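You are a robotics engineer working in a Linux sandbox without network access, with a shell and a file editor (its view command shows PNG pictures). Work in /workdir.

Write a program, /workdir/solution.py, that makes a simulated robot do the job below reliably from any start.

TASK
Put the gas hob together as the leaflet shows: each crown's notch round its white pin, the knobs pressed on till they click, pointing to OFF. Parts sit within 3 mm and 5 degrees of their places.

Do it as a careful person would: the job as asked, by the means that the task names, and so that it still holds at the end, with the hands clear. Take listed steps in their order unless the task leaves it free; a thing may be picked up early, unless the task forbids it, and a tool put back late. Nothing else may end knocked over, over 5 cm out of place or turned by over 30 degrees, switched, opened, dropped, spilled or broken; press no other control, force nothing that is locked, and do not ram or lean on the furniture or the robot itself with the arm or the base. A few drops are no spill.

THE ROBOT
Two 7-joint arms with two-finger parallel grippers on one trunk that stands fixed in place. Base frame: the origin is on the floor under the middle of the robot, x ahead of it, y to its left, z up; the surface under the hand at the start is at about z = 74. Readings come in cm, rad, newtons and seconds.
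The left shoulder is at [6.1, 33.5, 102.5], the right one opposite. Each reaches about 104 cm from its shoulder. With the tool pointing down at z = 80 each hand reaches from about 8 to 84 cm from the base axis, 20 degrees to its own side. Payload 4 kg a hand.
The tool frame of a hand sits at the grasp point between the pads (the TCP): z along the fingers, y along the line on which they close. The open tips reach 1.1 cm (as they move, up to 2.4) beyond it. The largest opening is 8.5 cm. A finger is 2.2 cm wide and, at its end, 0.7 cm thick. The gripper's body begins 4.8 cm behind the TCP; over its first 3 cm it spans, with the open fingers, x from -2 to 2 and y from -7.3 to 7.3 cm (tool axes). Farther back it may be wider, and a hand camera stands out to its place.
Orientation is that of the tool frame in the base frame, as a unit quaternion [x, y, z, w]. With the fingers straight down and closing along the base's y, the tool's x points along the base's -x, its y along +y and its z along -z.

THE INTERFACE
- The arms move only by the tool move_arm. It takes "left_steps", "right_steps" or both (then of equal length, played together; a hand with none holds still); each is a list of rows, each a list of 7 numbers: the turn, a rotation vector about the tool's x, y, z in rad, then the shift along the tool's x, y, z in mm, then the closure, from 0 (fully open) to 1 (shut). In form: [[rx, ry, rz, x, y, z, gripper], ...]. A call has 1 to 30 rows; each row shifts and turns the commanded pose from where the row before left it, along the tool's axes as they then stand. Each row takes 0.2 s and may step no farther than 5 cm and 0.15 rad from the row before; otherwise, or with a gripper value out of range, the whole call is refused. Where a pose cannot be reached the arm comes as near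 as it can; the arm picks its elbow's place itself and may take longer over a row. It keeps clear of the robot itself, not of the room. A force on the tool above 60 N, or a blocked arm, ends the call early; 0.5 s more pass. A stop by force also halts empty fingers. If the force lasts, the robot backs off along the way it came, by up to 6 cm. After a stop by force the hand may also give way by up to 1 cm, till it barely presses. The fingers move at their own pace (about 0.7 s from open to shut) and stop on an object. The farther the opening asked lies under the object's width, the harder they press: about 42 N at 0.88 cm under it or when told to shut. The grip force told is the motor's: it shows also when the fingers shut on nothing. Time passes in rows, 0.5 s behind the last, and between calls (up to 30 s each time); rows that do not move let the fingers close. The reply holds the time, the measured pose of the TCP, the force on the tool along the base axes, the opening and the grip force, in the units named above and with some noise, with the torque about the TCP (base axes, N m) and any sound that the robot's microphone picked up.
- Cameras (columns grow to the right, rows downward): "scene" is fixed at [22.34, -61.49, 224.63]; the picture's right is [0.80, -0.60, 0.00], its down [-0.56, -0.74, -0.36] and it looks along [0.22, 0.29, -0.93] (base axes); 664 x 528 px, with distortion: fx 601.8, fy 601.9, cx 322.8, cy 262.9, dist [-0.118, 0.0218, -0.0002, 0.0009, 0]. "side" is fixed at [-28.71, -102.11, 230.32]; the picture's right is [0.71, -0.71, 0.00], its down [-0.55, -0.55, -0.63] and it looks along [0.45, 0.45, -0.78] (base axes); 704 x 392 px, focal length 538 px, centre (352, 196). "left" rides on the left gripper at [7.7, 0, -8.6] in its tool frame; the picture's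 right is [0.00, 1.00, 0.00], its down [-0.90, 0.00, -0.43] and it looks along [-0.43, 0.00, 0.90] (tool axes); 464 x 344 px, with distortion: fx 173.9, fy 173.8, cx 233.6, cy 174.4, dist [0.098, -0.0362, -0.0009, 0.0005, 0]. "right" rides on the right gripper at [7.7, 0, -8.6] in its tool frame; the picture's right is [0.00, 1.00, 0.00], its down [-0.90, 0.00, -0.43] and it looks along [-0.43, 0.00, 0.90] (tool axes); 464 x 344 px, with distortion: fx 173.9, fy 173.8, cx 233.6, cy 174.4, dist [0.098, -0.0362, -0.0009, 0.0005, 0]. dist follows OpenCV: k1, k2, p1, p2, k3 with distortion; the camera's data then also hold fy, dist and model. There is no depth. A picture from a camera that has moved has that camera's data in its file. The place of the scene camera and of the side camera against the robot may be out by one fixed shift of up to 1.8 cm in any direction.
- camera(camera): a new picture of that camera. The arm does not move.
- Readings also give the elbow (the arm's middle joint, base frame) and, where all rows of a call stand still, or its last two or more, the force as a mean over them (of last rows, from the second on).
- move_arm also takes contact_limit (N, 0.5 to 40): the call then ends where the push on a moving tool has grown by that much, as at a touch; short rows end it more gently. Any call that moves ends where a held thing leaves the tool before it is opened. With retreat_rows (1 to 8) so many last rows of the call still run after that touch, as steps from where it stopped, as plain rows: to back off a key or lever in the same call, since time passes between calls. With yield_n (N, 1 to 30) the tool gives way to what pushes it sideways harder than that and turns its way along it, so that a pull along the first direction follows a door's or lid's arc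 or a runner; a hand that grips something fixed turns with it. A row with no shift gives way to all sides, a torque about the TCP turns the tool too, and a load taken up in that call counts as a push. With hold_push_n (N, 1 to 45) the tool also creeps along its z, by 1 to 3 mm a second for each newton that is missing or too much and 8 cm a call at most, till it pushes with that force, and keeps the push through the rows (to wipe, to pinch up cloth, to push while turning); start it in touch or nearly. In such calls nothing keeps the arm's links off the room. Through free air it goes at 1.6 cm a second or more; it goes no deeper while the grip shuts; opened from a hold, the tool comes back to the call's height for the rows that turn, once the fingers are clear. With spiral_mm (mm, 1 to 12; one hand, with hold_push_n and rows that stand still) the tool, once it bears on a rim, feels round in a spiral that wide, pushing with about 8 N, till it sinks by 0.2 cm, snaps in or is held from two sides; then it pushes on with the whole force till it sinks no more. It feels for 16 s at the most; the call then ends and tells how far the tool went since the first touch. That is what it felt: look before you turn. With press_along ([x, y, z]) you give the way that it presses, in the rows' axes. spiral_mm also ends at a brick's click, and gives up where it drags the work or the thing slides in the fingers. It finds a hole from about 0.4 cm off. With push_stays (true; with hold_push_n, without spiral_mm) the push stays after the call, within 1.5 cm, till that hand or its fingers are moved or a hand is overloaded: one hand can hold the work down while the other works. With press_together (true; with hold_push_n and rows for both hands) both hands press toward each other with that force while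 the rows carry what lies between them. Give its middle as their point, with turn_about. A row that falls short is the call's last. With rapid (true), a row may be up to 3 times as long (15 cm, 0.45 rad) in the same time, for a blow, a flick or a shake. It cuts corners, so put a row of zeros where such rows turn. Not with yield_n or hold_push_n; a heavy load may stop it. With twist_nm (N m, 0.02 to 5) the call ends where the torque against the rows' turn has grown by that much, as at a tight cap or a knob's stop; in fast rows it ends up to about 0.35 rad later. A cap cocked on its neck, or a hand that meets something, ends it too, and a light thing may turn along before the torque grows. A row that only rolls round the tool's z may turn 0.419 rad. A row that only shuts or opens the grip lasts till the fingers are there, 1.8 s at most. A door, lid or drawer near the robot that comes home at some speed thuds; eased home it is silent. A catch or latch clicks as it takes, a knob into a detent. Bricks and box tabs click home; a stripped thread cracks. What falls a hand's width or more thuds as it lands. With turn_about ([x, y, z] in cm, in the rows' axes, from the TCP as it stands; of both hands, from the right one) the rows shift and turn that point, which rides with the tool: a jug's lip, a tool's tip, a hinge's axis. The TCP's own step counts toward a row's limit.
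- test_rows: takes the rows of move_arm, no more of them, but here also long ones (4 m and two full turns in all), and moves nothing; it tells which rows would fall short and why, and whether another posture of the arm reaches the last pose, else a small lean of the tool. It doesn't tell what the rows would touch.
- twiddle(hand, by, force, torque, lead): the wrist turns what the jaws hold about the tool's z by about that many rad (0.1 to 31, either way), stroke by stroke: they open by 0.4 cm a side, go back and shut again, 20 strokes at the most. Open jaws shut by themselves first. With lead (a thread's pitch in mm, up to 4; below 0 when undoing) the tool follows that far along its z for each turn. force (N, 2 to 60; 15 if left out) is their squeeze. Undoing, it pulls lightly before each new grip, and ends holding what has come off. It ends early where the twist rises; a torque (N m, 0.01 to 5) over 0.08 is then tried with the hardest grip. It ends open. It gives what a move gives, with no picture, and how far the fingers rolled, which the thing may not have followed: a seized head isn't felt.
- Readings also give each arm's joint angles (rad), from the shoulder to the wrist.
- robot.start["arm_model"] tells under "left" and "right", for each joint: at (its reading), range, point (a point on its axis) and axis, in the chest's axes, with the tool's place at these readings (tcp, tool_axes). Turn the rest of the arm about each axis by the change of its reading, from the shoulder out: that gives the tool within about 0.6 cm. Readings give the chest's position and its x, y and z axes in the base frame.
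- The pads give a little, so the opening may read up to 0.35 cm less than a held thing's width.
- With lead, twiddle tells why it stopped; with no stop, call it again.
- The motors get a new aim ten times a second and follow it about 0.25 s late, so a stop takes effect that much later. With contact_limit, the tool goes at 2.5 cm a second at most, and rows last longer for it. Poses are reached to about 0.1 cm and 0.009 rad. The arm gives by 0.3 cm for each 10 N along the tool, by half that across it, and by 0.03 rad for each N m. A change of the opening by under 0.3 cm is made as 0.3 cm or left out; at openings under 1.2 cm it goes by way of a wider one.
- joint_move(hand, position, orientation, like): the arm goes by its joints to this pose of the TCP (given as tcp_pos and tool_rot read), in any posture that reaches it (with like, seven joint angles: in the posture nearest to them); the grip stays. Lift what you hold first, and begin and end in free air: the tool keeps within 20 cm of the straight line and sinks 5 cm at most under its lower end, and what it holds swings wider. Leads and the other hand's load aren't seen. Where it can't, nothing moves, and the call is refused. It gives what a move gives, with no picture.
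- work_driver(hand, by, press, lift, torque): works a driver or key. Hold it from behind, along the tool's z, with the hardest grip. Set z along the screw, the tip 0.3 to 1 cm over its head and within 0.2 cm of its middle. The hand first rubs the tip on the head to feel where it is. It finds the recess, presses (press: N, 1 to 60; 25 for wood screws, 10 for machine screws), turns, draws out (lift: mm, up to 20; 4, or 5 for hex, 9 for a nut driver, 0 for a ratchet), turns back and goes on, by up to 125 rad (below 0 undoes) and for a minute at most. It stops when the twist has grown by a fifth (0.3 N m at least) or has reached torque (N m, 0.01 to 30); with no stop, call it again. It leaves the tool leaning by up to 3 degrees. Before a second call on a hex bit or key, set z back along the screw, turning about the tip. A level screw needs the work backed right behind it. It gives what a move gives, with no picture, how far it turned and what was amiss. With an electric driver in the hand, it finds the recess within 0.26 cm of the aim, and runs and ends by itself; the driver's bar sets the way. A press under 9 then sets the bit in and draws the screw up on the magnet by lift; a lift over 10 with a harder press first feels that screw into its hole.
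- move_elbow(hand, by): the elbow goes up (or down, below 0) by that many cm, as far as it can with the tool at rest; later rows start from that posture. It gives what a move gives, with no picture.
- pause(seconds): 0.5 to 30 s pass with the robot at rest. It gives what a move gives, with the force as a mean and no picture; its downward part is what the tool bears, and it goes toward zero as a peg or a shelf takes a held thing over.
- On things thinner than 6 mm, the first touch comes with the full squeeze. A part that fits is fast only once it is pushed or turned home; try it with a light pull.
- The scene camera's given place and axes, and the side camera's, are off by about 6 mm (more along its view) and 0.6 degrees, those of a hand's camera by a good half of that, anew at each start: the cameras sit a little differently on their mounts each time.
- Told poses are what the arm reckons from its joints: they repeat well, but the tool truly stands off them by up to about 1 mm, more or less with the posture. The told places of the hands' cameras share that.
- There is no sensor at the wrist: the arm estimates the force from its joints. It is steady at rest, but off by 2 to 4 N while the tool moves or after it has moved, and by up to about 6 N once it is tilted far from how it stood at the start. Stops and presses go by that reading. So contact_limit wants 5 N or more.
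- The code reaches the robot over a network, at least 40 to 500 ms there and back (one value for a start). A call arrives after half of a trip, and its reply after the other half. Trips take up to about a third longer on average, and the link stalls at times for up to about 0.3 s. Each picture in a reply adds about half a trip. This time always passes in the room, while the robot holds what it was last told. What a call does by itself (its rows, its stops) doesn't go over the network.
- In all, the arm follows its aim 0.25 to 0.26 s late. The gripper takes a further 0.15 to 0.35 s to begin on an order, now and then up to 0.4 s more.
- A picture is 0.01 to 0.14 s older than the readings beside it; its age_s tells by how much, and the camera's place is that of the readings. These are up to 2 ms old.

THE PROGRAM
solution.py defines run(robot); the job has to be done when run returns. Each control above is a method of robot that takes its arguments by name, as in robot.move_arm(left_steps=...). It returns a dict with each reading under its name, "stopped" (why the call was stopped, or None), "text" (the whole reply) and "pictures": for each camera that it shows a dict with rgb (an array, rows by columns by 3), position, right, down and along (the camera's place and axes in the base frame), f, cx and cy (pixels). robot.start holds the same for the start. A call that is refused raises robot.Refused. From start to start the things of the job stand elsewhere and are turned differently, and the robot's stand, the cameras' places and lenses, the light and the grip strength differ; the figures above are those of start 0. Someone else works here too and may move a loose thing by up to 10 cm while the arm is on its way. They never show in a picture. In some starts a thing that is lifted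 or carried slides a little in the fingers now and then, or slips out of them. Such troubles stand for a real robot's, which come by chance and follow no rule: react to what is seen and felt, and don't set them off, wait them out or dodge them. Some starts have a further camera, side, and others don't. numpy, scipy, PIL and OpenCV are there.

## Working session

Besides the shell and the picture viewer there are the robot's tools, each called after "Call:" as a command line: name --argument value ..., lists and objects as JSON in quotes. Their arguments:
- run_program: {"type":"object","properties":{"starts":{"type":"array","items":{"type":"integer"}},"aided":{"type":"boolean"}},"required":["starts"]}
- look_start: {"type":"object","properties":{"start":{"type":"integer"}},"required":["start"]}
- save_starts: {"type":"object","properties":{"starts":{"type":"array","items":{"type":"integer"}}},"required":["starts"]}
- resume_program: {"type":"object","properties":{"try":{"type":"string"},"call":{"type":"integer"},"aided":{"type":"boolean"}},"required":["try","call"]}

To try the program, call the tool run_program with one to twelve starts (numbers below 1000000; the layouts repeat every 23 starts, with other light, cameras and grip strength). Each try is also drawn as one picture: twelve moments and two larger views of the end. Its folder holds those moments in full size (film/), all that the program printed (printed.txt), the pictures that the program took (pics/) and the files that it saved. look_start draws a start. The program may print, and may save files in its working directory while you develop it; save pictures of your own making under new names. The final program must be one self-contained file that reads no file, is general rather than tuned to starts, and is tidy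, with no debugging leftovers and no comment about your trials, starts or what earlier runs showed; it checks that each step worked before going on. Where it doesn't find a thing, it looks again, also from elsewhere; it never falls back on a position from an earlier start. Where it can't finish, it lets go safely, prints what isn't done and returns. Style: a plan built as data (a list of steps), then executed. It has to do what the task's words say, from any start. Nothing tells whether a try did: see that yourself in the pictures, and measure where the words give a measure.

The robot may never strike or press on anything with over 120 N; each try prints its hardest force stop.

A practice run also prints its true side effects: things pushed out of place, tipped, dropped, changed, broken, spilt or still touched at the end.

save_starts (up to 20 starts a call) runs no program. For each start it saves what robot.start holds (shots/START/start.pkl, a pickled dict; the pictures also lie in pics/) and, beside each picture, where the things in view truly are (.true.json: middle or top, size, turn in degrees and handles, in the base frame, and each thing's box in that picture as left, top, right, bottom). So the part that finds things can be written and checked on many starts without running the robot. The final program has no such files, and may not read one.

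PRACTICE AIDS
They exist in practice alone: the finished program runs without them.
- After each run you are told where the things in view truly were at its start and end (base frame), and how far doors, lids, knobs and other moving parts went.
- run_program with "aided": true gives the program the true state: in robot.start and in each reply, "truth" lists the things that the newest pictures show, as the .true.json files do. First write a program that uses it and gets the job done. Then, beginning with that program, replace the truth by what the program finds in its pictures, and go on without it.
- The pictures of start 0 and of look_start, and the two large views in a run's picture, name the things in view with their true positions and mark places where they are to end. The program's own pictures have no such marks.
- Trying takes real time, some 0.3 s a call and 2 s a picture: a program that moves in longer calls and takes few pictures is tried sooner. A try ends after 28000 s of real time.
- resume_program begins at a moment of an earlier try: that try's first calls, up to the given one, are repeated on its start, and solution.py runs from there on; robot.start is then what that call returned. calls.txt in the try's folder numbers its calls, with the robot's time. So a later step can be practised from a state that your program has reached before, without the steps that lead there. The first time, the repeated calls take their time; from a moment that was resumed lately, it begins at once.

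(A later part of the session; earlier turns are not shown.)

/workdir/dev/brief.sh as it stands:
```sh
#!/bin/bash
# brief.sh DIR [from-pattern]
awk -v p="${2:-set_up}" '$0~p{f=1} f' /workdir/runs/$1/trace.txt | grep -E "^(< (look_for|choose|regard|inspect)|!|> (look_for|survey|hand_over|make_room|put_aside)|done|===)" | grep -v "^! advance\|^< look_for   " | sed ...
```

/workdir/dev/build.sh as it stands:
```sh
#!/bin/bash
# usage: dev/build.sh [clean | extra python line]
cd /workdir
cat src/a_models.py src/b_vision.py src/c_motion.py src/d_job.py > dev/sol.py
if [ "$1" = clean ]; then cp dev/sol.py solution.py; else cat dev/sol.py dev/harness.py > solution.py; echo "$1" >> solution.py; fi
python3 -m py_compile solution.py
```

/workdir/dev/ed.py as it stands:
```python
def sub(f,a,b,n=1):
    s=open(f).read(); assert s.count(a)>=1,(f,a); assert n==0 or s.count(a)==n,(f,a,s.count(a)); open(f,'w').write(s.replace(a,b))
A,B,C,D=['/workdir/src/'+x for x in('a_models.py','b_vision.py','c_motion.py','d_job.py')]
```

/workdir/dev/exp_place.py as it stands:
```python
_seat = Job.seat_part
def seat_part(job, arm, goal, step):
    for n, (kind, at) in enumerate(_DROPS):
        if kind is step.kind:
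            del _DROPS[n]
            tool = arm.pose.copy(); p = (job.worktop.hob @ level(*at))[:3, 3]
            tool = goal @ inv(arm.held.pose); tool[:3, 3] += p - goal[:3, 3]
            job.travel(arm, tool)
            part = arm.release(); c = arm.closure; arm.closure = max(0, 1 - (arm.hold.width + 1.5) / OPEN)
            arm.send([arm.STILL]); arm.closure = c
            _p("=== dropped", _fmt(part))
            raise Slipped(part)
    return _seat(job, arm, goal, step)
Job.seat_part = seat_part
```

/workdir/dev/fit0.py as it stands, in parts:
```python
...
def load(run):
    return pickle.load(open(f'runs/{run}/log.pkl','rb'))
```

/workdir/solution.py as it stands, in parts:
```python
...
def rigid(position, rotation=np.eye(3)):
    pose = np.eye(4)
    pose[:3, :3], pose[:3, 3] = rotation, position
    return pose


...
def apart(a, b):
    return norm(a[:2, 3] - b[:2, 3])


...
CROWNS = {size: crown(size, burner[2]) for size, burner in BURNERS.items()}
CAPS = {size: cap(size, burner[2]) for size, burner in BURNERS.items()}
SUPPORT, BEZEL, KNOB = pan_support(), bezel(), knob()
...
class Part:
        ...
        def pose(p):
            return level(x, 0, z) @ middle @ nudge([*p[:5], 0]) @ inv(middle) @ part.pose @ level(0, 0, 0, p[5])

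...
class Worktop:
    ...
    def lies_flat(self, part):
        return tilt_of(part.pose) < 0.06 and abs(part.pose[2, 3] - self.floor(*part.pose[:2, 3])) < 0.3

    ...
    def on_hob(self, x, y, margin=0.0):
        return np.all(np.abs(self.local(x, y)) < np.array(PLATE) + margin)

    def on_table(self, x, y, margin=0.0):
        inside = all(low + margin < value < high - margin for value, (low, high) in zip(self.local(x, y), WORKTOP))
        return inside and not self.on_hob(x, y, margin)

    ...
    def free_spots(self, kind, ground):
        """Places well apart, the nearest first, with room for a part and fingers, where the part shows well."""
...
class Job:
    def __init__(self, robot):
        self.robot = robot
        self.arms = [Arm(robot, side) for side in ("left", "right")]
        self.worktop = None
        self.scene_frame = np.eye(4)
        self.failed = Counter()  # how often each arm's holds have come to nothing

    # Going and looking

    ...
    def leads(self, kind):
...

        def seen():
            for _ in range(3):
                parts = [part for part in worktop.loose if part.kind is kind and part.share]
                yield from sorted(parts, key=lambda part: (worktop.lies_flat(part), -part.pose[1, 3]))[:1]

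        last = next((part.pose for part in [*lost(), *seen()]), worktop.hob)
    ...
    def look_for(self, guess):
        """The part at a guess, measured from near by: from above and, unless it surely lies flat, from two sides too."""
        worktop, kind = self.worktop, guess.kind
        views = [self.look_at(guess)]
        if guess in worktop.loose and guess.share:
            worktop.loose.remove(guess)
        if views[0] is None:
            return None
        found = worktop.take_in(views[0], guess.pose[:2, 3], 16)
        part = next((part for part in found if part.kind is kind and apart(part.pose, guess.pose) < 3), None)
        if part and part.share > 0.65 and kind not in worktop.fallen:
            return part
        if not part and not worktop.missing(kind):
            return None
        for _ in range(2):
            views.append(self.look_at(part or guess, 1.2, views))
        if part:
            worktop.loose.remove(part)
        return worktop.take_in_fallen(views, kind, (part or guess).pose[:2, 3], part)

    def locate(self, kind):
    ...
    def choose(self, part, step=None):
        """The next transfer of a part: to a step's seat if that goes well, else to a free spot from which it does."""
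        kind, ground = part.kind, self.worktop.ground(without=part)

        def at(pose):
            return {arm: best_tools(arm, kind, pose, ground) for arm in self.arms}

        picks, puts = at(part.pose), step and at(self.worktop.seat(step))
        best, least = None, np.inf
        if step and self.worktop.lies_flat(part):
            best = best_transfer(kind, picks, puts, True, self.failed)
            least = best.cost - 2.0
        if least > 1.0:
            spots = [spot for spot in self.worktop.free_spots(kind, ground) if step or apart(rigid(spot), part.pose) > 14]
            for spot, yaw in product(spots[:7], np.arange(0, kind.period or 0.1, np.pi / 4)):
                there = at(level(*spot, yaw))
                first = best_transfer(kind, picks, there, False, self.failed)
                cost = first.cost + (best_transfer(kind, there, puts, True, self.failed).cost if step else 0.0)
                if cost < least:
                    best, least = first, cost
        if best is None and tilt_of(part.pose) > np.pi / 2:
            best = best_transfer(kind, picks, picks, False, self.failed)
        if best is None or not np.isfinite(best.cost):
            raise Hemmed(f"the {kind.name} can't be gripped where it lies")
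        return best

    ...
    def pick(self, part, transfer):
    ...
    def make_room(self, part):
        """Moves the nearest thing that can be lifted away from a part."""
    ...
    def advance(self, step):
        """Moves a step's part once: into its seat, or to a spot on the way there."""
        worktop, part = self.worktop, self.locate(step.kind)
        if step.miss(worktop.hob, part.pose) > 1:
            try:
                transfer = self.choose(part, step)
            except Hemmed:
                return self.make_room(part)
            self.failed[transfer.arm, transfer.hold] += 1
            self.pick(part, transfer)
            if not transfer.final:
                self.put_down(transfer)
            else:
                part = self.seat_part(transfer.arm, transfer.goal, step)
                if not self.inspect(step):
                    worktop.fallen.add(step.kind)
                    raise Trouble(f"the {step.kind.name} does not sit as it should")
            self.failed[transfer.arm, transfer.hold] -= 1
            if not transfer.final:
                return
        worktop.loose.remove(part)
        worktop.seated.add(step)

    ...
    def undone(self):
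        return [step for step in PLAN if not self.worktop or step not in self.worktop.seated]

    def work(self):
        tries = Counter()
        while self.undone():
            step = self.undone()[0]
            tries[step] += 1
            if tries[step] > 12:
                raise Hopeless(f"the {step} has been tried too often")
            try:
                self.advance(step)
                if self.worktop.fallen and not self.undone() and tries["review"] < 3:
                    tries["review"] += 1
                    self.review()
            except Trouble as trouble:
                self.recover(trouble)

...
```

```bash
cd /workdir && dev/brief.sh 017_start3 "dropped" | cut -c1-190 | head -40; echo ======; dev/brief.sh 017_start5 "dropped" | cut -c1-190 | head -90
```

```text
=== dropped <bezel [60.74 -4.92 83.73] yaw -44.7 tilt 0.4 s 1.00>
> look_for <bezel [60.74 -4.92 77.94] yaw 0.0 tilt 0.0 s 0.00>
< look_for <bezel [60.86 -4.96 77.94] yaw 7.6 tilt 0.0 s 0.78> truth [60.8, -5.0, 78.4] yaw 142.0 tilt 0 ERR [ 0.06 0.04 -0.01] dyaw 
! choose: the bezel can't be gripped where it lies
> make_room <bezel [60.86 -4.96 77.94] yaw 7.6 tilt 0.0 s 0.78>
< choose <left cost 0.03 final False w 0.64 lean 0 pick [60.3 -1.5 83.8] yaw -0 put [63.1 33. 79.8] yaw 0> 
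regard held <pan support [60.19 32.98 75.8 ] yaw 0.2 tilt 0.4 s 0.81>  truth [60.2, 32.9, 78.2] yaw 90.0 tilt 0 ERR [-0.02 0.08 -0.1 ] dyaw 0.2 
> look_for <pan support [60.1 33.03 73.89] yaw -0.3 tilt 0.1 s 1.00>
< look_for <pan support [60.06 33.03 73.94] yaw -0.3 tilt 0.0 s 0.99> truth [60.0, 33.0, 76.3] yaw 90.0 tilt 0 ERR [ 0.06 0.03 -0.06] dyaw -0.3 
< choose <left cost 0.03 final True w 0.64 lean 0 pick [63.1 33. 79.8] yaw -0 put [60.3 -1.5 83.8] yaw -0> 
regard held <pan support [57.31 -1.42 79.16] yaw -0.2 tilt 0.3 s 0.69>  truth [57.3, -1.5, 81.6] yaw 90.0 tilt 0 ERR [ 0.02 0.08 -0.14] dyaw -0.2 
< inspect True truth [57.3, -1.5, 80.3] yaw 90.0 tilt 0 ERR [-0.05 0.05 -0.06] dyaw -0.0 
done pan support on the small burner t=602.0 calls=249
> look_for <bezel [60.86 -4.96 77.94] yaw 7.6 tilt 0.0 s 0.78>
< look_for <bezel [60.82 -4.96 77.94] yaw -0.9 tilt 0.0 s 0.85> truth [60.8, -5.0, 78.4] yaw 142.0 tilt 0 ERR [ 0.02 0.04 -0.01] dyaw 
! choose: the bezel can't be gripped where it lies
> make_room <bezel [60.82 -4.96 77.94] yaw -0.9 tilt 0.0 s 0.85>
< choose <left cost 0.03 final False w 0.64 lean 0 pick [60.3 -1.5 83.8] yaw -0 put [63.1 33. 79.8] yaw 0> 
regard held <pan support [59.96 33.08 76.04] yaw 0.3 tilt 0.4 s 0.79>  truth [59.9, 33.0, 78.5] yaw 90.0 tilt 0 ERR [ 0.06 0.06 -0.16] dyaw 0.3 
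> look_for <pan support [60.12 33.03 73.92] yaw -0.2 tilt 0.2 s 1.00>
< look_for <pan support [60.01 33.04 73.94] yaw -0.3 tilt 0.0 s 0.99> truth [60.0, 33.0, 76.3] yaw 90.0 tilt 0 ERR [ 0.01 0.04 -0.06] dyaw -0.3 
< choose <left cost 0.03 final True w 0.64 lean -0 pick [63. 33. 79.8] yaw -0 put [60.3 -1.5 83.8] yaw -0> 
regard held <pan support [57.22 -1.55 79.12] yaw -0.4 tilt 0.4 s 0.61>  truth [57.1, -1.6, 81.6] yaw 90.0 tilt 0 ERR [ 0.11 0.06 -0.18] dyaw -0.4 
< inspect True truth [57.2, -1.5, 80.3] yaw 90.0 tilt 0 ERR [ 0.05 0.05 -0.06] dyaw -0.0 
done pan support on the small burner t=674.6 calls=280
> look_for <bezel [60.82 -4.96 77.94] yaw -0.9 tilt 0.0 s 0.85>
< look_for <bezel [60.82 -4.97 77.94] yaw 3.0 tilt 0.0 s 0.85> truth [60.8, -5.0, 78.4] yaw 142.0 tilt 0 ERR [ 0.02 0.03 -0.01] dyaw 
! choose: the bezel can't be gripped where it lies
> make_room <bezel [60.82 -4.97 77.94] yaw 3.0 tilt 0.0 s 0.85>
< choose <left cost 0.03 final False w 0.64 lean 0 pick [60.3 -1.5 83.8] yaw -0 put [63.1 33. 79.8] yaw 0> 
regard held <pan support [60.03 33.05 75.93] yaw -0.1 tilt 0.3 s 0.85>  truth [60.0, 33.0, 78.3] yaw 90.0 tilt 0 ERR [ 0.04 0.05 -0.07] dyaw -0.1 
> look_for <pan support [60.09 33.03 73.91] yaw -0.0 tilt 0.1 s 1.00>
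< look_for <pan support [60.15 33.05 73.94] yaw -0.1 tilt 0.0 s 0.99> truth [60.1, 33.0, 76.3] yaw 90.0 tilt 0 ERR [ 0.05 0.05 -0.06] dyaw -0.1 
< choose <left cost 0.03 final True w 0.64 lean -0 pick [63.1 33. 79.8] yaw -0 put [60.3 -1.5 83.8] yaw -0> 
regard held <pan support [57.41 -1.47 78.88] yaw -0.1 tilt 0.3 s 0.74>  truth [57.4, -1.5, 81.3] yaw 90.0 tilt 0 ERR [-0. 0.02 -0.12] dyaw -0.1 
< inspect True truth [57.2, -1.5, 80.3] yaw 90.0 tilt 0 ERR [ 0.05 0.05 -0.06] dyaw -0.0 
done pan support on the small burner t=748.8 calls=311
> look_for <bezel [60.82 -4.97 77.94] yaw 3.0 tilt 0.0 s 0.85>
< look_for <bezel [60.82 -4.96 77.94] yaw -1.6 tilt 0.0 s 0.81> truth [60.8, -5.0, 78.4] yaw 142.0 tilt 0 ERR [ 0.02 0.04 -0.01] dyaw 
! choose: the bezel can't be gripped where it lies
======
=== dropped <bezel [60.54 5.08 83.39] yaw -29.7 tilt 0.2 s 1.00>
> look_for <bezel [60.54 5.08 77.92] yaw 0.0 tilt 0.0 s 0.00>
< look_for <bezel [60.64 4.93 77.92] yaw 2.9 tilt 0.0 s 0.73> truth [60.7, 4.9, 78.4] yaw 112.0 tilt 0 ERR [-0.06 0.03 -0.03] dyaw 
! choose: the bezel can't be gripped where it lies
> make_room <bezel [60.64 4.93 77.92] yaw 2.9 tilt 0.0 s 0.73>
< choose <left cost 0.02 final False w 0.64 lean 0 pick [60.2 8.5 83.8] yaw 0 put [55. 37. 79.8] yaw 0> 
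! set_down: the pan support has slipped out of the fingers
! make_room: the pan support has slipped out of the fingers
> look_for <pan support [54.34 23.52 73.92] yaw 0.0 tilt 0.0 s 0.00>
< look_for <pan support [55.34 18.69 76.13] yaw 2.7 tilt 19.7 s 0.96> truth [55.4, 19.5, 78.5] yaw -87.0 tilt 20 ERR [-0.05 -0.04 -0.21] dyaw -0.3 cpu 13.3
< choose <left cost 0.22 final False w 0.64 lean 20 pick [55.5 17.9 82.7] yaw -87 put [55. 37. 79.8] yaw 0> 
! set_down: the pan support has slipped out of the fingers
> look_for <pan support [55.38 18.69 73.92] yaw 0.0 tilt 0.0 s 0.00>
< look_for <pan support [55.29 18.7 76.11] yaw 2.0 tilt 19.9 s 0.95> truth [55.3, 19.5, 78.4] yaw -88.0 tilt 20 ERR [-0. -0.02 -0.13] dyaw -0.0 cpu 17.1
< choose <left cost 0.25 final False w 0.64 lean 20 pick [55.2 23.5 80.6] yaw -88 put [49. 37. 79.8] yaw -0> 
regard held <pan support [51.91 36.93 75.91] yaw -179.8 tilt 0.4 s 0.94>  truth [52.0, 37.0, 78.4] yaw 0.0 tilt 0 ERR [-0.08 -0.08 -0.19] dyaw 0.2 
> look_for <pan support [51.97 37.06 73.88] yaw -179.8 tilt 0.1 s 1.00>
< look_for <pan support [52. 37.08 73.92] yaw 0.2 tilt 0.0 s 0.97> truth [52.1, 37.1, 76.3] yaw 0.0 tilt 0 ERR [-0.1 -0.02 -0.08] dyaw 0.2 
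< choose <left cost 0.02 final True w 0.64 lean -0 pick [49. 37.1 79.8] yaw 0 put [54.2 8.5 83.8] yaw 0> 
regard held <pan support [57.16 8.46 79.07] yaw -180.0 tilt 0.4 s 0.89>  truth [57.2, 8.5, 81.5] yaw 0.0 tilt 0 ERR [-0.03 -0.03 -0.13] dyaw 0.0 
< inspect True truth [57.2, 8.5, 80.3] yaw 0.0 tilt 0 ERR [-0.04 0. -0.08] dyaw 0.0 
done pan support on the small burner t=611.2 calls=268
> look_for <bezel [60.59 4.88 77.92] yaw 4.3 tilt 0.0 s 0.69>
> look_for <bezel [79.2 -2.2 77.92] yaw -0.1 tilt 0.0 s 0.56>
> look_for <bezel [ 50.91 -39.13 73.92] yaw 0.2 tilt 0.0 s 0.99>
< look_for <bezel [ 50.93 -39.21 74.08] yaw 1.8 tilt 0.8 s 0.88> truth [51.0, -39.2, 74.4] yaw 101.0 tilt 0 ERR [-0.06 -0.01 0.13] dyaw 
< choose <right cost 0.10 final True w 4.06 lean -1 pick [ 51. -39.2 76.5] yaw -13 put [55. -3.6 80.3] yaw 30> 
regard held <bezel [55.02 -3.54 80.76] yaw 29.8 tilt 0.3 s 0.78>  truth [55.1, -3.6, 81.1] yaw 143.0 tilt 1 ERR [-0.08 0.05 0.11] dyaw 
< inspect True truth [55.0, -3.6, 78.4] yaw 143.0 tilt 0 ERR [-0.03 -0. -0.03] dyaw 
done bezel on the left spindle t=697.4 calls=300
> look_for <bezel [ 76.55 -47.62 73.92] yaw 0.9 tilt 0.0 s 0.66>
< look_for <bezel [ 76.51 -47.57 73.92] yaw -3.3 tilt 0.0 s 0.91> truth [76.5, -47.6, 74.4] yaw 34.0 tilt 0 ERR [ 0.01 0.03 -0.03] dyaw 
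< choose <right cost 0.31 final True w 4.06 lean 10 pick [ 76.3 -47.5 76.5] yaw -18 put [58.6 -8.9 80.5] yaw 30> 
regard held <bezel [58.74 -8.82 80.72] yaw 29.9 tilt 0.2 s 0.80>  truth [58.8, -8.8, 81.2] yaw 82.0 tilt 0 ERR [-0.06 -0.02 -0.03] dyaw 
< inspect True truth [58.9, -8.8, 78.4] yaw 82.0 tilt 0 ERR [-0.13 0. -0.03] dyaw 
done bezel on the middle spindle t=744.8 calls=319
> survey
> look_for <bezel [60.62 4.89 77.92] yaw -0.1 tilt 0.0 s 0.94>
< look_for <bezel [60.63 4.91 77.92] yaw -1.3 tilt 0.0 s 0.81> truth [60.7, 4.9, 78.4] yaw 112.0 tilt 0 ERR [-0.07 0.01 -0.03] dyaw 
! choose: the bezel can't be gripped where it lies
> make_room <bezel [60.63 4.91 77.92] yaw -1.3 tilt 0.0 s 0.81>
< choose <left cost 0.02 final False w 0.64 lean 0 pick [54.2 8.5 83.8] yaw 0 put [49. 37. 79.8] yaw -0> 
regard held <pan support [51.76 36.91 75.82] yaw 179.8 tilt 0.7 s 0.51>  truth [51.9, 36.9, 78.1] yaw 0.0 tilt 3 ERR [-0.11 0. 0.02] dyaw -0.2 
> look_for <pan support [51.99 36.95 74.01] yaw 179.8 tilt 0.3 s 1.00>
< look_for <pan support [52.03 37.02 73.92] yaw -0.2 tilt 0.0 s 0.96> truth [52.1, 37.0, 76.3] yaw 0.0 tilt 0 ERR [-0.07 0.02 -0.08] dyaw -0.2 
< choose <left cost 0.02 final True w 0.64 lean -0 pick [49. 37. 79.8] yaw -0 put [54.2 8.5 83.8] yaw 0> 
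regard held <pan support [57.13 8.44 79.13] yaw 179.8 tilt 0.2 s 0.89>  truth [57.2, 8.4, 81.6] yaw 0.0 tilt 0 ERR [-0.07 0.05 -0.17] dyaw -0.2 
< inspect True truth [57.1, 8.5, 80.3] yaw 0.0 tilt 0 ERR [ 0.06 0. -0.08] dyaw 0.0 
done pan support on the small burner t=818.1 calls=355
> look_for <bezel [60.63 4.91 77.92] yaw -1.3 tilt 0.0 s 0.81>
< look_for <bezel [60.63 4.92 77.92] yaw 5.9 tilt 0.0 s 0.81> truth [60.7, 4.9, 78.4] yaw 112.0 tilt 0 ERR [-0.07 0.02 -0.03] dyaw 
! choose: the bezel can't be gripped where it lies
> make_room <bezel [60.63 4.92 77.92] yaw 5.9 tilt 0.0 s 0.81>
< choose <left cost 0.02 final False w 0.64 lean 0 pick [54.2 8.5 83.8] yaw 0 put [49. 37. 79.8] yaw -0> 
regard held <pan support [52.01 36.95 75.81] yaw 180.0 tilt 0.6 s 0.90>  truth [52.1, 36.9, 78.3] yaw 0.0 tilt 0 ERR [-0.07 0.05 -0.19] dyaw -0.0 
> look_for <pan support [52.01 36.99 73.88] yaw 179.9 tilt 0.2 s 1.00>
< look_for <pan support [52.02 37.04 73.92] yaw -0.1 tilt 0.0 s 0.97> truth [52.1, 37.0, 76.3] yaw 0.0 tilt 0 ERR [-0.08 0.04 -0.08] dyaw -0.1 
< choose <left cost 0.02 final True w 0.64 lean -0 pick [49. 37. 79.8] yaw -0 put [54.2 8.5 83.8] yaw 0> 
regard held <pan support [57.2 8.48 79. ] yaw 180.0 tilt 0.3 s 0.89>  truth [57.2, 8.5, 81.5] yaw 0.0 tilt 0 ERR [ 0.01 -0.01 -0.2 ] dyaw -0.0 
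< inspect True truth [57.2, 8.5, 80.3] yaw 0.0 tilt 0 ERR [-0.04 0. -0.08] dyaw 0.0 
done pan support on the small burner t=883.5 calls=389
> look_for <bezel [60.63 4.92 77.92] yaw 5.9 tilt 0.0 s 0.81>
< look_for <bezel [60.64 4.93 77.92] yaw -6.1 tilt 0.0 s 0.82> truth [60.7, 4.9, 78.4] yaw 112.0 tilt 0 ERR [-0.06 0.03 -0.03] dyaw 
! choose: the bezel can't be gripped where it lies
> make_room <bezel [60.64 4.93 77.92] yaw -6.1 tilt 0.0 s 0.82>
< choose <left cost 0.02 final False w 0.64 lean 0 pick [54.2 8.5 83.8] yaw 0 put [49. 37. 79.8] yaw -0> 
regard held <pan support [51.91 37. 75.91] yaw 179.9 tilt 0.6 s 0.90>  truth [52.0, 37.0, 78.4] yaw 0.0 tilt 0 ERR [-0.07 0.01 -0.19] dyaw -0.1 
> look_for <pan support [51.91 37.01 73.86] yaw 179.9 tilt 0.1 s 1.00>
< look_for <pan support [51.93 37.02 73.92] yaw -0.1 tilt 0.0 s 0.97> truth [52.0, 37.0, 76.3] yaw 0.0 tilt 0 ERR [-0.07 0.02 -0.08] dyaw -0.1 
< choose <left cost 0.02 final True w 0.64 lean -0 pick [48.9 37. 79.8] yaw -0 put [54.2 8.5 83.8] yaw 0> 
regard held <pan support [57.16 8.47 79.12] yaw 179.9 tilt 0.5 s 0.89>  truth [57.2, 8.4, 81.6] yaw 0.0 tilt 0 ERR [-0.02 0.07 -0.18] dyaw -0.1 
< inspect True truth [57.2, 8.5, 80.3] yaw 0.0 tilt 0 ERR [-0.04 0. -0.08] dyaw 0.0 
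done pan support on the small burner t=948.9 calls=423
> look_for <bezel [60.64 4.93 77.92] yaw -6.1 tilt 0.0 s 0.82>
< look_for <bezel [60.65 4.93 77.92] yaw 4.6 tilt 0.0 s 0.81> truth [60.7, 4.9, 78.4] yaw 112.0 tilt 0 ERR [-0.05 0.03 -0.03] dyaw 
! choose: the bezel can't be gripped where it lies
> make_room <bezel [60.65 4.93 77.92] yaw 4.6 tilt 0.0 s 0.81>
< choose <left cost 0.02 final False w 0.64 lean 0 pick [54.2 8.5 83.8] yaw 0 put [49. 37. 79.8] yaw -0> 
regard held <pan support [51.79 36.99 75.79] yaw -179.6 tilt 0.3 s 0.94>  truth [51.9, 37.0, 78.2] yaw 0.0 tilt 0 ERR [-0.1 -0. -0.11] dyaw 0.4 
> look_for <pan support [51.99 36.98 73.85] yaw 180.0 tilt 0.1 s 1.00>
< look_for <pan support [52. 36.98 73.92] yaw -0.1 tilt 0.0 s 0.95> truth [52.1, 37.0, 76.3] yaw 0.0 tilt 0 ERR [-0.1 -0.02 -0.08] dyaw -0.1 
< choose <left cost 0.02 final True w 0.64 lean -0 pick [49. 37. 79.8] yaw -0 put [54.2 8.5 83.8] yaw 0> 
regard held <pan support [57.19 8.39 79.08] yaw 179.9 tilt 0.2 s 0.89>  truth [57.2, 8.4, 81.5] yaw 0.0 tilt 0 ERR [-0.01 -0.01 -0.12] dyaw -0.1 
< inspect True truth [57.2, 8.6, 80.3] yaw 0.0 tilt 0 ERR [-0.04 -0.1 -0.08] dyaw 0.0 
done pan support on the small burner t=1014.0 calls=457
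> look_for <bezel [60.65 4.93 77.92] yaw 4.6 tilt 0.0 s 0.81>
< look_for <bezel [60.62 4.9 77.92] yaw 0.9 tilt 0.0 s 0.82> truth [60.7, 4.9, 78.4] yaw 112.0 tilt 0 ERR [-0.08 0. -0.03] dyaw 
! choose: the bezel can't be gripped where it lies
> make_room <bezel [60.62 4.9 77.92] yaw 0.9 tilt 0.0 s 0.82>
< choose <left cost 0.02 final False w 0.64 lean 0 pick [54.2 8.5 83.8] yaw 0 put [49. 37. 79.8] yaw -0> 
```

```bash
cd /workdir && grep -B22 -A3 "^! pick: the fingers did not close on the medium cap" runs/017_start13/trace.txt | sed -E 's/ q \[[^]]*\]//' | cut -c1-220
```

```text
  #73 camera left pic 22
< inspect True truth [73.1, -8.6, 79.4] yaw -91.0 tilt 0 ERR [-0.09  0.06 -0.05] dyaw 1.0 cpu 0.2
< advance   cpu 1.1
done large crown on the large burner t=194.0 calls=73
> advance medium cap on the medium burner
> look_for <medium cap [ 93.09 -34.72  73.95] yaw 0.1 tilt 0.0 s 1.00>
  #74 move_arm left n=23  t 200.3 [22.58, 69.78, 97.33] F [0.5, 0.1, 0.2] op 8.53 0.1 
  #75 move_elbow right n=0 {'hand': 'right', 'by': 15.0} t 202.2 [21.93, -70.49, 97.58] F [-1.3, -2.1, -0.7] op 8.53 0.1 right hand out of reach, approached as far as the arm can: row 1
  #76 move_arm right n=21  t 207.4 [87.0, -34.65, 81.25] F [-0.8, -1.5, 0.1] op 8.53 0.1 
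  #77 camera right pic 23
> take_in view [ 93.093 -34.719] 16
< take_in [<medium cap [ 93.01 -34.72  73.95] yaw -0.4 tilt 0.0 s 1.00>]  cpu 0.2
< look_for <medium cap [ 93.01 -34.72  73.95] yaw -0.4 tilt 0.0 s 1.00> truth [93.0, -34.7, 74.7] yaw -58.0 tilt 0 ERR [ 0.01 -0.02 -0.05] dyaw  cpu 0.3
> choose <medium cap [ 93.01 -34.72  73.95] yaw -0.4 tilt 0.0 s 1.00> medium cap on the medium burner
< choose <right cost 2.02 final True w 5.3 lean 30 pick [ 92.6 -34.7  76.6] yaw -0 put [72.6  8.2 82.3] yaw 30>  cpu 0.0
> pick <medium cap [ 93.01 -34.72  73.95] yaw -0.4 tilt 0.0 s 1.00> <right cost 2.02 final True w 5.3 lean 30 pick [ 92.6 -34.7  76.6] yaw -0 put [72.6  8.2 82.3] yaw 30>
  #78 move_arm right n=7  t 210.7 [92.65, -34.71, 81.63] F [-0.6, -1.3, -0.5] op 8.53 0.0 
  #79 camera right pic 24
  #80 move_arm right n=1  t 212.9 [92.64, -34.72, 81.65] F [-0.5, -1.3, -0.4] op 6.51 0.1 
  #81 move_arm right n=16 {'contact_limit': 8.0} t 217.1 [92.51, -34.7, 76.57] F [-0.1, -2.6, 1.2] op 6.51 0.0 
  lower empty touch False miss [-0.06  0.01 -0.06]
  #82 move_arm right n=1  t 219.0 [92.52, -34.71, 76.62] F [-0.2, -2.3, 1.0] op 0.0 34.4 
! pick: the fingers did not close on the medium cap as they should
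! advance: the fingers did not close on the medium cap as they should
> recover the fingers did not close on the medium cap as they should
> let_go right
```

```bash
cd /workdir && python3 - <<'EOF'
import sys; sys.path.insert(0,'dev')
from ed import *
sub(D,'''        self.failed = Counter()  # how often each arm's holds have come to nothing
''','''        self.failed = Counter()  # how often each arm's holds have come to nothing
        self.hemmed = None  # the step whose part has to be got out before anything is put back round it
''')
sub(D,'''                transfer = self.choose(part, step)
            except Hemmed:
                return self.make_room(part)
            self.failed[transfer.arm, transfer.hold] += 1
            self.pick(part, transfer)
''','''                transfer = self.choose(part, step if step == self.undone()[0] else None)
            except Hemmed:
                self.hemmed = step
                return self.make_room(part)
            self.failed[transfer.arm, transfer.hold] += 1
            self.pick(part, transfer)
            self.hemmed = None
''')
sub(D,'''        worktop.loose.remove(part)
        worktop.seated.add(step)
''','''        self.hemmed = None
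        worktop.loose.remove(part)
        worktop.seated.add(step)
''')
sub(D,'''            step = self.undone()[0]
            tries''','''            step = self.hemmed or self.undone()[0]
            tries''')
sub(D,'''            spots = [spot for spot in self.worktop.free_spots(kind, ground) if step or apart(rigid(spot), part.pose) > 14]
''','''            spots = [spot for spot in self.worktop.free_spots(kind, ground)
                     if step or self.worktop.on_table(*spot[:2]) and apart(rigid(spot), part.pose) > 14]
''')
sub(D,'''        def seen():
            for _ in range(3):
                parts = [part for part in worktop.loose if part.kind is kind and part.share]
                yield from sorted(parts, key=lambda part: (worktop.lies_flat(part), -part.pose[1, 3]))[:1]
''','''        def rank(part):
            return worktop.lies_flat(part), not worktop.on_hob(*part.pose[:2, 3]), -part.pose[1, 3]

        def seen():
            for _ in range(3):
                yield from sorted((part for part in worktop.loose if part.kind is kind and part.share), key=rank)[:1]
''')
EOF
dev/build.sh; cat dev/exp_place.py >> solution.py; echo '_DROPS=[(BEZEL,(-4.4,5.0,5.5)),(KNOB,(-11.3,12.0,5.5))]' >> solution.py
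```

```text
(no output)
```

Call:
run_program --starts '[3,13]' --aided true

```text
start 3: the program ran to its end; ended at 994 s after 410 calls; force stops 0; side effects: none; picture: runs/018_start3/film.png
truly, at the start (base frame, cm): small burner crown middle [67.5, 36.9, 74.8], turned -7.0 degrees; small burner cap middle [62.2, -56.4, 74.7], turned 29.0 degrees; pan support middle [53.8, 20.4, 76.3], turned -180.0 degrees; medium burner crown middle [76.5, 30.1, 74.8], turned 29.0 degrees; medium burner cap middle [85.4, -59.9, 74.7], turned 73.0 degrees; pan support middle [73.0, 16.6, 76.3], turned 81.0 degrees; large burner crown middle [61.2, 45.1, 74.8], turned 150.0 degrees; large burner cap middle [63.9, -64.9, 74.7], turned -15.0 degrees; pan support middle [86.1, -42.8, 76.3], turned 72.0 degrees; knob bezel middle [54.2, -35.8, 74.4], turned 42.0 degrees; knob bezel middle [49.9, -43.4, 74.4], turned 172.0 degrees; knob bezel middle [56.6, 34.8, 74.4], turned -171.0 degrees; hob knob middle [61.3, -48.8, 75.4], turned 167.0 degrees; hob knob middle [55.4, -56.4, 75.4], turned -168.0 degrees; hob knob middle [65.9, -39.8, 75.4], turned -17.0 degrees; gas hob middle [65.0, -10.0, 77.0], turned -90.0 degrees
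truly, at the end (base frame, cm): small burner crown middle [57.3, -1.5, 79.4], turned -91.0 degrees; small burner cap middle [57.3, -1.4, 80.3], turned 74.0 degrees; pan support middle [73.1, -1.5, 80.3], turned 90.0 degrees; medium burner crown middle [73.1, -1.5, 79.4], turned -91.0 degrees; medium burner cap middle [73.1, -1.4, 80.3], turned 117.0 degrees; pan support middle [57.2, -1.3, 80.3], turned 90.0 degrees; large burner crown middle [73.1, -18.5, 79.4], turned -91.0 degrees; large burner cap middle [73.1, -18.5, 80.3], turned 29.0 degrees; pan support middle [73.1, -18.5, 80.3], turned 90.0 degrees; knob bezel middle [58.8, -18.9, 78.4], turned 71.0 degrees; knob bezel middle [54.9, -24.0, 78.4], turned -159.0 degrees; knob bezel middle [55.1, -13.6, 78.4], turned 103.0 degrees; hob knob middle [58.8, -18.8, 80.4], turned -90.0 degrees; hob knob middle [55.0, -24.0, 80.4], turned -90.0 degrees; hob knob middle [55.0, -13.6, 80.4], turned -90.0 degrees
Trouble: the bezel has slipped out of the fingers.
Trouble: the knob has slipped out of the fingers.

start 13: the program ran to its end; ended at 1055 s after 409 calls; force stops 0; side effects: none; picture: runs/018_start13/film.png
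truly, at the start (base frame, cm): small burner crown middle [82.0, 45.0, 74.8], turned 132.0 degrees; small burner cap middle [64.5, -50.0, 74.7], turned 178.0 degrees; pan support middle [55.8, 31.9, 76.3], turned -86.0 degrees; medium burner crown middle [59.9, 45.8, 74.8], turned -85.0 degrees; medium burner cap middle [93.0, -34.7, 74.7], turned -58.0 degrees; pan support middle [77.8, 28.1, 76.3], turned -64.0 degrees; large burner crown middle [68.2, 44.5, 74.8], turned -172.0 degrees; large burner cap middle [67.5, -41.5, 74.7], turned -90.0 degrees; pan support middle [70.7, -28.9, 76.3], turned -88.0 degrees; knob bezel middle [53.4, -21.8, 74.4], turned 179.0 degrees; knob bezel middle [55.6, -31.4, 74.4], turned 131.0 degrees; knob bezel middle [52.3, 52.7, 74.4], turned 122.0 degrees; hob knob middle [76.9, -41.2, 75.4], turned 171.0 degrees; hob knob middle [53.9, -44.6, 75.4], turned -140.0 degrees; hob knob middle [47.3, -29.9, 75.4], turned -4.0 degrees; gas hob middle [65.0, 0.0, 77.0], turned -90.0 degrees
truly, at the end (base frame, cm): small burner crown middle [57.3, 8.5, 79.4], turned -91.0 degrees; small burner cap middle [57.3, 8.6, 80.3], turned -123.0 degrees; pan support middle [73.0, 8.5, 80.3], turned -90.0 degrees; medium burner crown middle [73.0, 8.6, 79.4], turned -90.0 degrees; medium burner cap middle [73.0, 8.6, 80.3], turned -27.0 degrees; pan support middle [57.3, 8.5, 80.3], turned -91.0 degrees; large burner crown middle [73.1, -8.5, 79.4], turned -91.0 degrees; large burner cap middle [73.1, -8.4, 80.3], turned -44.0 degrees; pan support middle [72.9, -8.5, 80.3], turned -90.0 degrees; knob bezel middle [58.8, -8.8, 78.4], turned 151.0 degrees; knob bezel middle [55.0, -14.0, 78.4], turned 145.0 degrees; knob bezel middle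 [55.1, -3.6, 78.4], turned 33.0 degrees; hob knob middle [58.8, -8.8, 80.4], turned -90.0 degrees; hob knob middle [55.0, -14.0, 80.4], turned -90.0 degrees; hob knob middle [55.0, -3.6, 80.4], turned -90.0 degrees
Trouble: the bezel has slipped out of the fingers.
Trouble: the knob has slipped out of the fingers.
```

```bash
cd /workdir && dev/build.sh && cat dev/exp_place.py >> solution.py && cat >> solution.py <<'EOF'
_SETS=[[(CROWNS["large"],(5.0,6.5,5.0)),(CAPS["small"],(6.0,-6.0,5.5)),(SUPPORT,(2.0,3.0,6.0)),(BEZEL,(-7.0,6.0,6.5)),(KNOB,(0.0,8.5,6.0))],
       [(CROWNS["small"],(-8.5,-6.0,4.5)),(CAPS["large"],(-6.0,5.0,5.5)),(SUPPORT,(-6.0,-8.0,5.0)),(BEZEL,(0.3,2.5,6.0)),(KNOB,(-7.8,7.5,6.5))],
       [(CROWNS["medium"],(0,17.5,4.0)),(CAPS["medium"],(-9.0,-6.5,4.5)),(SUPPORT,(0,19.0,4.0)),(BEZEL,(-9.0,-5.0,4.5)),(KNOB,(-8.5,-6.0,5.0))]]
_run2=run
def run(robot):
    global _DROPS
    _DROPS=_SETS[int(abs(robot.start["left_tcp_pos"][0]*100))%3]
    print("set",_SETS.index(_DROPS))
    _run2(robot)
EOF
python3 - <<'EOF'
import pickle
for s in range(23):
    print(s,int(abs(pickle.load(open(f'/workdir/shots/{s}/start.pkl','rb'))["left_tcp_pos"][0]*100))%3,end=' | ')
EOF
```

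```text
0 2 | 1 2 | 2 2 | 3 1 | 4 2 | 5 2 | 6 0 | 7 2 | 8 2 | 9 1 | 10 1 | 11 2 | 12 0 | 13 0 | 14 0 | 15 0 | 16 0 | 17 0 | 18 1 | 19 1 | 20 2 | 21 1 | 22 1 | 
```

Call:
run_program --starts '[6,9,7]' --aided true

```text
start 6: the program ran to its end; ended at 1480 s after 574 calls; force stops 0; side effects: none; picture: runs/019_start6/film.png
truly, at the start (base frame, cm): small burner crown middle [91.6, 37.6, 74.8], turned 70.0 degrees; small burner cap middle [72.5, -57.5, 74.7], turned 170.0 degrees; pan support middle [55.5, 22.1, 76.3], turned -94.0 degrees; medium burner crown middle [53.9, 43.8, 74.8], turned 167.0 degrees; medium burner cap middle [59.3, -31.7, 74.7], turned -125.0 degrees; pan support middle [77.6, 25.7, 76.3], turned -102.0 degrees; large burner crown middle [53.2, 34.6, 74.8], turned -179.0 degrees; large burner cap middle [64.9, -60.3, 74.7], turned -9.0 degrees; pan support middle [72.8, -32.4, 76.3], turned -92.0 degrees; knob bezel middle [53.2, -56.3, 74.4], turned 40.0 degrees; knob bezel middle [74.2, -49.1, 74.4], turned -31.0 degrees; knob bezel middle [65.9, 36.1, 74.4], turned 87.0 degrees; hob knob middle [59.7, -44.5, 75.4], turned -129.0 degrees; hob knob middle [85.3, -46.9, 75.4], turned -15.0 degrees; hob knob middle [48.6, -46.8, 75.4], turned -102.0 degrees; gas hob middle [65.0, -5.0, 77.0], turned -90.0 degrees
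truly, at the end (base frame, cm): small burner crown middle [57.2, 3.5, 79.4], turned -90.0 degrees; small burner cap middle [57.3, 3.5, 80.3], turned -109.0 degrees; pan support middle [73.0, 3.5, 80.3], turned 180.0 degrees; medium burner crown middle [73.1, 3.5, 79.4], turned -90.0 degrees; medium burner cap middle [73.1, 3.6, 80.3], turned -139.0 degrees; pan support middle [73.0, -13.5, 80.3], turned -180.0 degrees; large burner crown middle [73.0, -13.6, 79.4], turned -90.0 degrees; large burner cap middle [73.1, -13.6, 80.3], turned 35.0 degrees; pan support middle [57.3, 3.4, 80.3], turned -90.0 degrees; knob bezel middle [55.1, -19.0, 78.4], turned 75.0 degrees; knob bezel middle [58.9, -13.8, 78.4], turned 3.0 degrees; knob bezel middle [55.1, -8.6, 78.4], turned 95.0 degrees; hob knob middle [55.0, -8.6, 80.4], turned -90.0 degrees; hob knob middle [58.8, -13.8, 80.4], turned -90.0 degrees; hob knob middle [55.0, -19.0, 80.4], turned -90.0 degrees
set 0
Trouble: the large crown has slipped out of the fingers.
Trouble: the small cap has slipped out of the fingers.
Trouble: the pan support has slipped out of the fingers.
Trouble: the bezel has slipped out of the fingers.
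Trouble: the knob has slipped out of the fingers.

start 9: the program ran to its end; ended at 4547 s after 1464 calls; force stops 0; side effects: none; picture: runs/019_start9/film.png
truly, at the start (base frame, cm): small burner crown middle [57.4, 45.7, 74.8], turned 118.0 degrees; small burner cap middle [60.0, -27.4, 74.7], turned 176.0 degrees; pan support middle [54.1, 22.4, 76.3], turned -92.0 degrees; medium burner crown middle [65.9, 26.7, 74.8], turned 92.0 degrees; medium burner cap middle [90.4, -49.1, 74.7], turned 100.0 degrees; pan support middle [91.1, 34.4, 76.3], turned -62.0 degrees; large burner crown middle [73.2, 37.2, 74.8], turned -41.0 degrees; large burner cap middle [63.0, -57.2, 74.7], turned -11.0 degrees; pan support middle [79.5, -33.5, 76.3], turned 169.0 degrees; knob bezel middle [46.9, -31.7, 74.4], turned -61.0 degrees; knob bezel middle [57.2, -37.3, 74.4], turned -27.0 degrees; knob bezel middle [58.5, 35.4, 74.4], turned -73.0 degrees; hob knob middle [61.7, -43.8, 75.4], turned 95.0 degrees; hob knob middle [52.5, -52.8, 75.4], turned -37.0 degrees; hob knob middle [46.4, -52.8, 75.4], turned -10.0 degrees; gas hob middle [65.0, -5.0, 77.0], turned -90.0 degrees
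truly, at the end (base frame, cm): small burner crown middle [57.2, 3.6, 79.4], turned -90.0 degrees; small burner cap middle [57.1, 3.6, 80.3], turned 149.0 degrees; pan support middle [57.3, 3.5, 80.3], turned -90.0 degrees; medium burner crown middle [73.0, 3.5, 79.4], turned -90.0 degrees; medium burner cap middle [73.1, 3.6, 80.3], turned 145.0 degrees; pan support middle [73.0, 3.5, 80.3], turned 0.0 degrees; large burner crown middle [73.0, -13.4, 79.4], turned -90.0 degrees; large burner cap middle [73.1, -13.4, 80.3], turned -44.0 degrees; pan support middle [73.0, -13.5, 80.3], turned -180.0 degrees; knob bezel middle [55.0, -8.7, 78.4], turned -41.0 degrees; knob bezel middle [58.8, -13.8, 78.4], turned 8.0 degrees; knob bezel middle [54.9, -19.1, 78.4], turned -22.0 degrees; hob knob middle [57.3, 3.9, 83.0], turned -90.0 degrees; hob knob middle [55.0, -8.6, 80.4], turned -90.0 degrees; hob knob middle [58.8, -13.8, 80.4], turned -90.0 degrees
set 1
Trouble: the small crown has slipped out of the fingers.
Trouble: the large cap has slipped out of the fingers.
Trouble: the pan support has slipped out of the fingers.
Trouble: the bezel has slipped out of the fingers.
Trouble: the bezel is out of the fingers' reach.
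Trouble: the knob has slipped out of the fingers.
Trouble: the left hand can't go that way.
Trouble: the left hand can't go that way.
Trouble: the left hand can't go that way.
Trouble: the left hand can't go that way.
Trouble: the left hand can't go that way.
Trouble: the left hand can't go that way.
Trouble: the left hand can't go that way.
Trouble: the left hand can't go that way.
Trouble: the left hand can't go that way.
Trouble: the left hand can't go that way.
Trouble: the left hand can't go that way.
Trouble: the left hand can't go that way.
Stopped: the knob on the right spindle has been tried too often.
Not done: knob on the right spindle.

start 7: the program ran to its end; ended at 1096 s after 490 calls; force stops 0; side effects: none; picture: runs/019_start7/film.png
truly, at the start (base frame, cm): small burner crown middle [75.2, 37.7, 74.8], turned 161.0 degrees; small burner cap middle [81.1, -55.1, 74.7], turned -90.0 degrees; pan support middle [64.0, 16.3, 76.3], turned 82.0 degrees; medium burner crown middle [61.0, 29.0, 74.8], turned 180.0 degrees; medium burner cap middle [87.5, -38.9, 74.7], turned 148.0 degrees; pan support middle [82.3, 19.6, 76.3], turned 3.0 degrees; large burner crown middle [65.5, 40.0, 74.8], turned -68.0 degrees; large burner cap middle [63.6, -63.7, 74.7], turned 84.0 degrees; pan support middle [68.6, -37.2, 76.3], turned -100.0 degrees; knob bezel middle [47.7, -32.5, 74.4], turned -151.0 degrees; knob bezel middle [69.2, -55.3, 74.4], turned -17.0 degrees; knob bezel middle [52.8, 45.4, 74.4], turned 80.0 degrees; hob knob middle [53.7, -59.0, 75.4], turned -2.0 degrees; hob knob middle [54.6, -36.7, 75.4], turned 66.0 degrees; hob knob middle [76.2, -49.1, 75.4], turned 8.0 degrees; gas hob middle [65.0, -10.0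, 77.0], turned -90.0 degrees
truly, at the end (base frame, cm): small burner crown middle [57.2, -1.5, 79.4], turned -89.0 degrees; small burner cap middle [57.2, -1.5, 80.3], turned -47.0 degrees; pan support middle [57.2, -1.5, 80.3], turned 90.0 degrees; medium burner crown middle [73.1, -1.5, 79.4], turned -89.0 degrees; medium burner cap middle [73.1, -1.6, 80.3], turned -168.0 degrees; pan support middle [73.1, -1.5, 80.3], turned 0.0 degrees; large burner crown middle [73.0, -18.5, 79.4], turned -90.0 degrees; large burner cap middle [73.1, -18.5, 80.3], turned 129.0 degrees; pan support middle [73.0, -18.5, 80.3], turned -90.0 degrees; knob bezel middle [54.9, -13.7, 78.4], turned -151.0 degrees; knob bezel middle [55.0, -24.1, 78.4], turned 16.0 degrees; knob bezel middle [58.7, -18.8, 78.4], turned 160.0 degrees; hob knob middle [55.0, -24.0, 80.4], turned -90.0 degrees; hob knob middle [55.0, -13.6, 80.4], turned -90.0 degrees; hob knob middle [58.8, -18.8, 80.4], turned -90.0 degrees
set 2
Trouble: the medium crown has slipped out of the fingers.
Trouble: the medium cap has slipped out of the fingers.
Trouble: the pan support has slipped out of the fingers.
Trouble: the bezel has slipped out of the fingers.
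Trouble: the bezel is no longer where it was.
Trouble: the knob has slipped out of the fingers.
```

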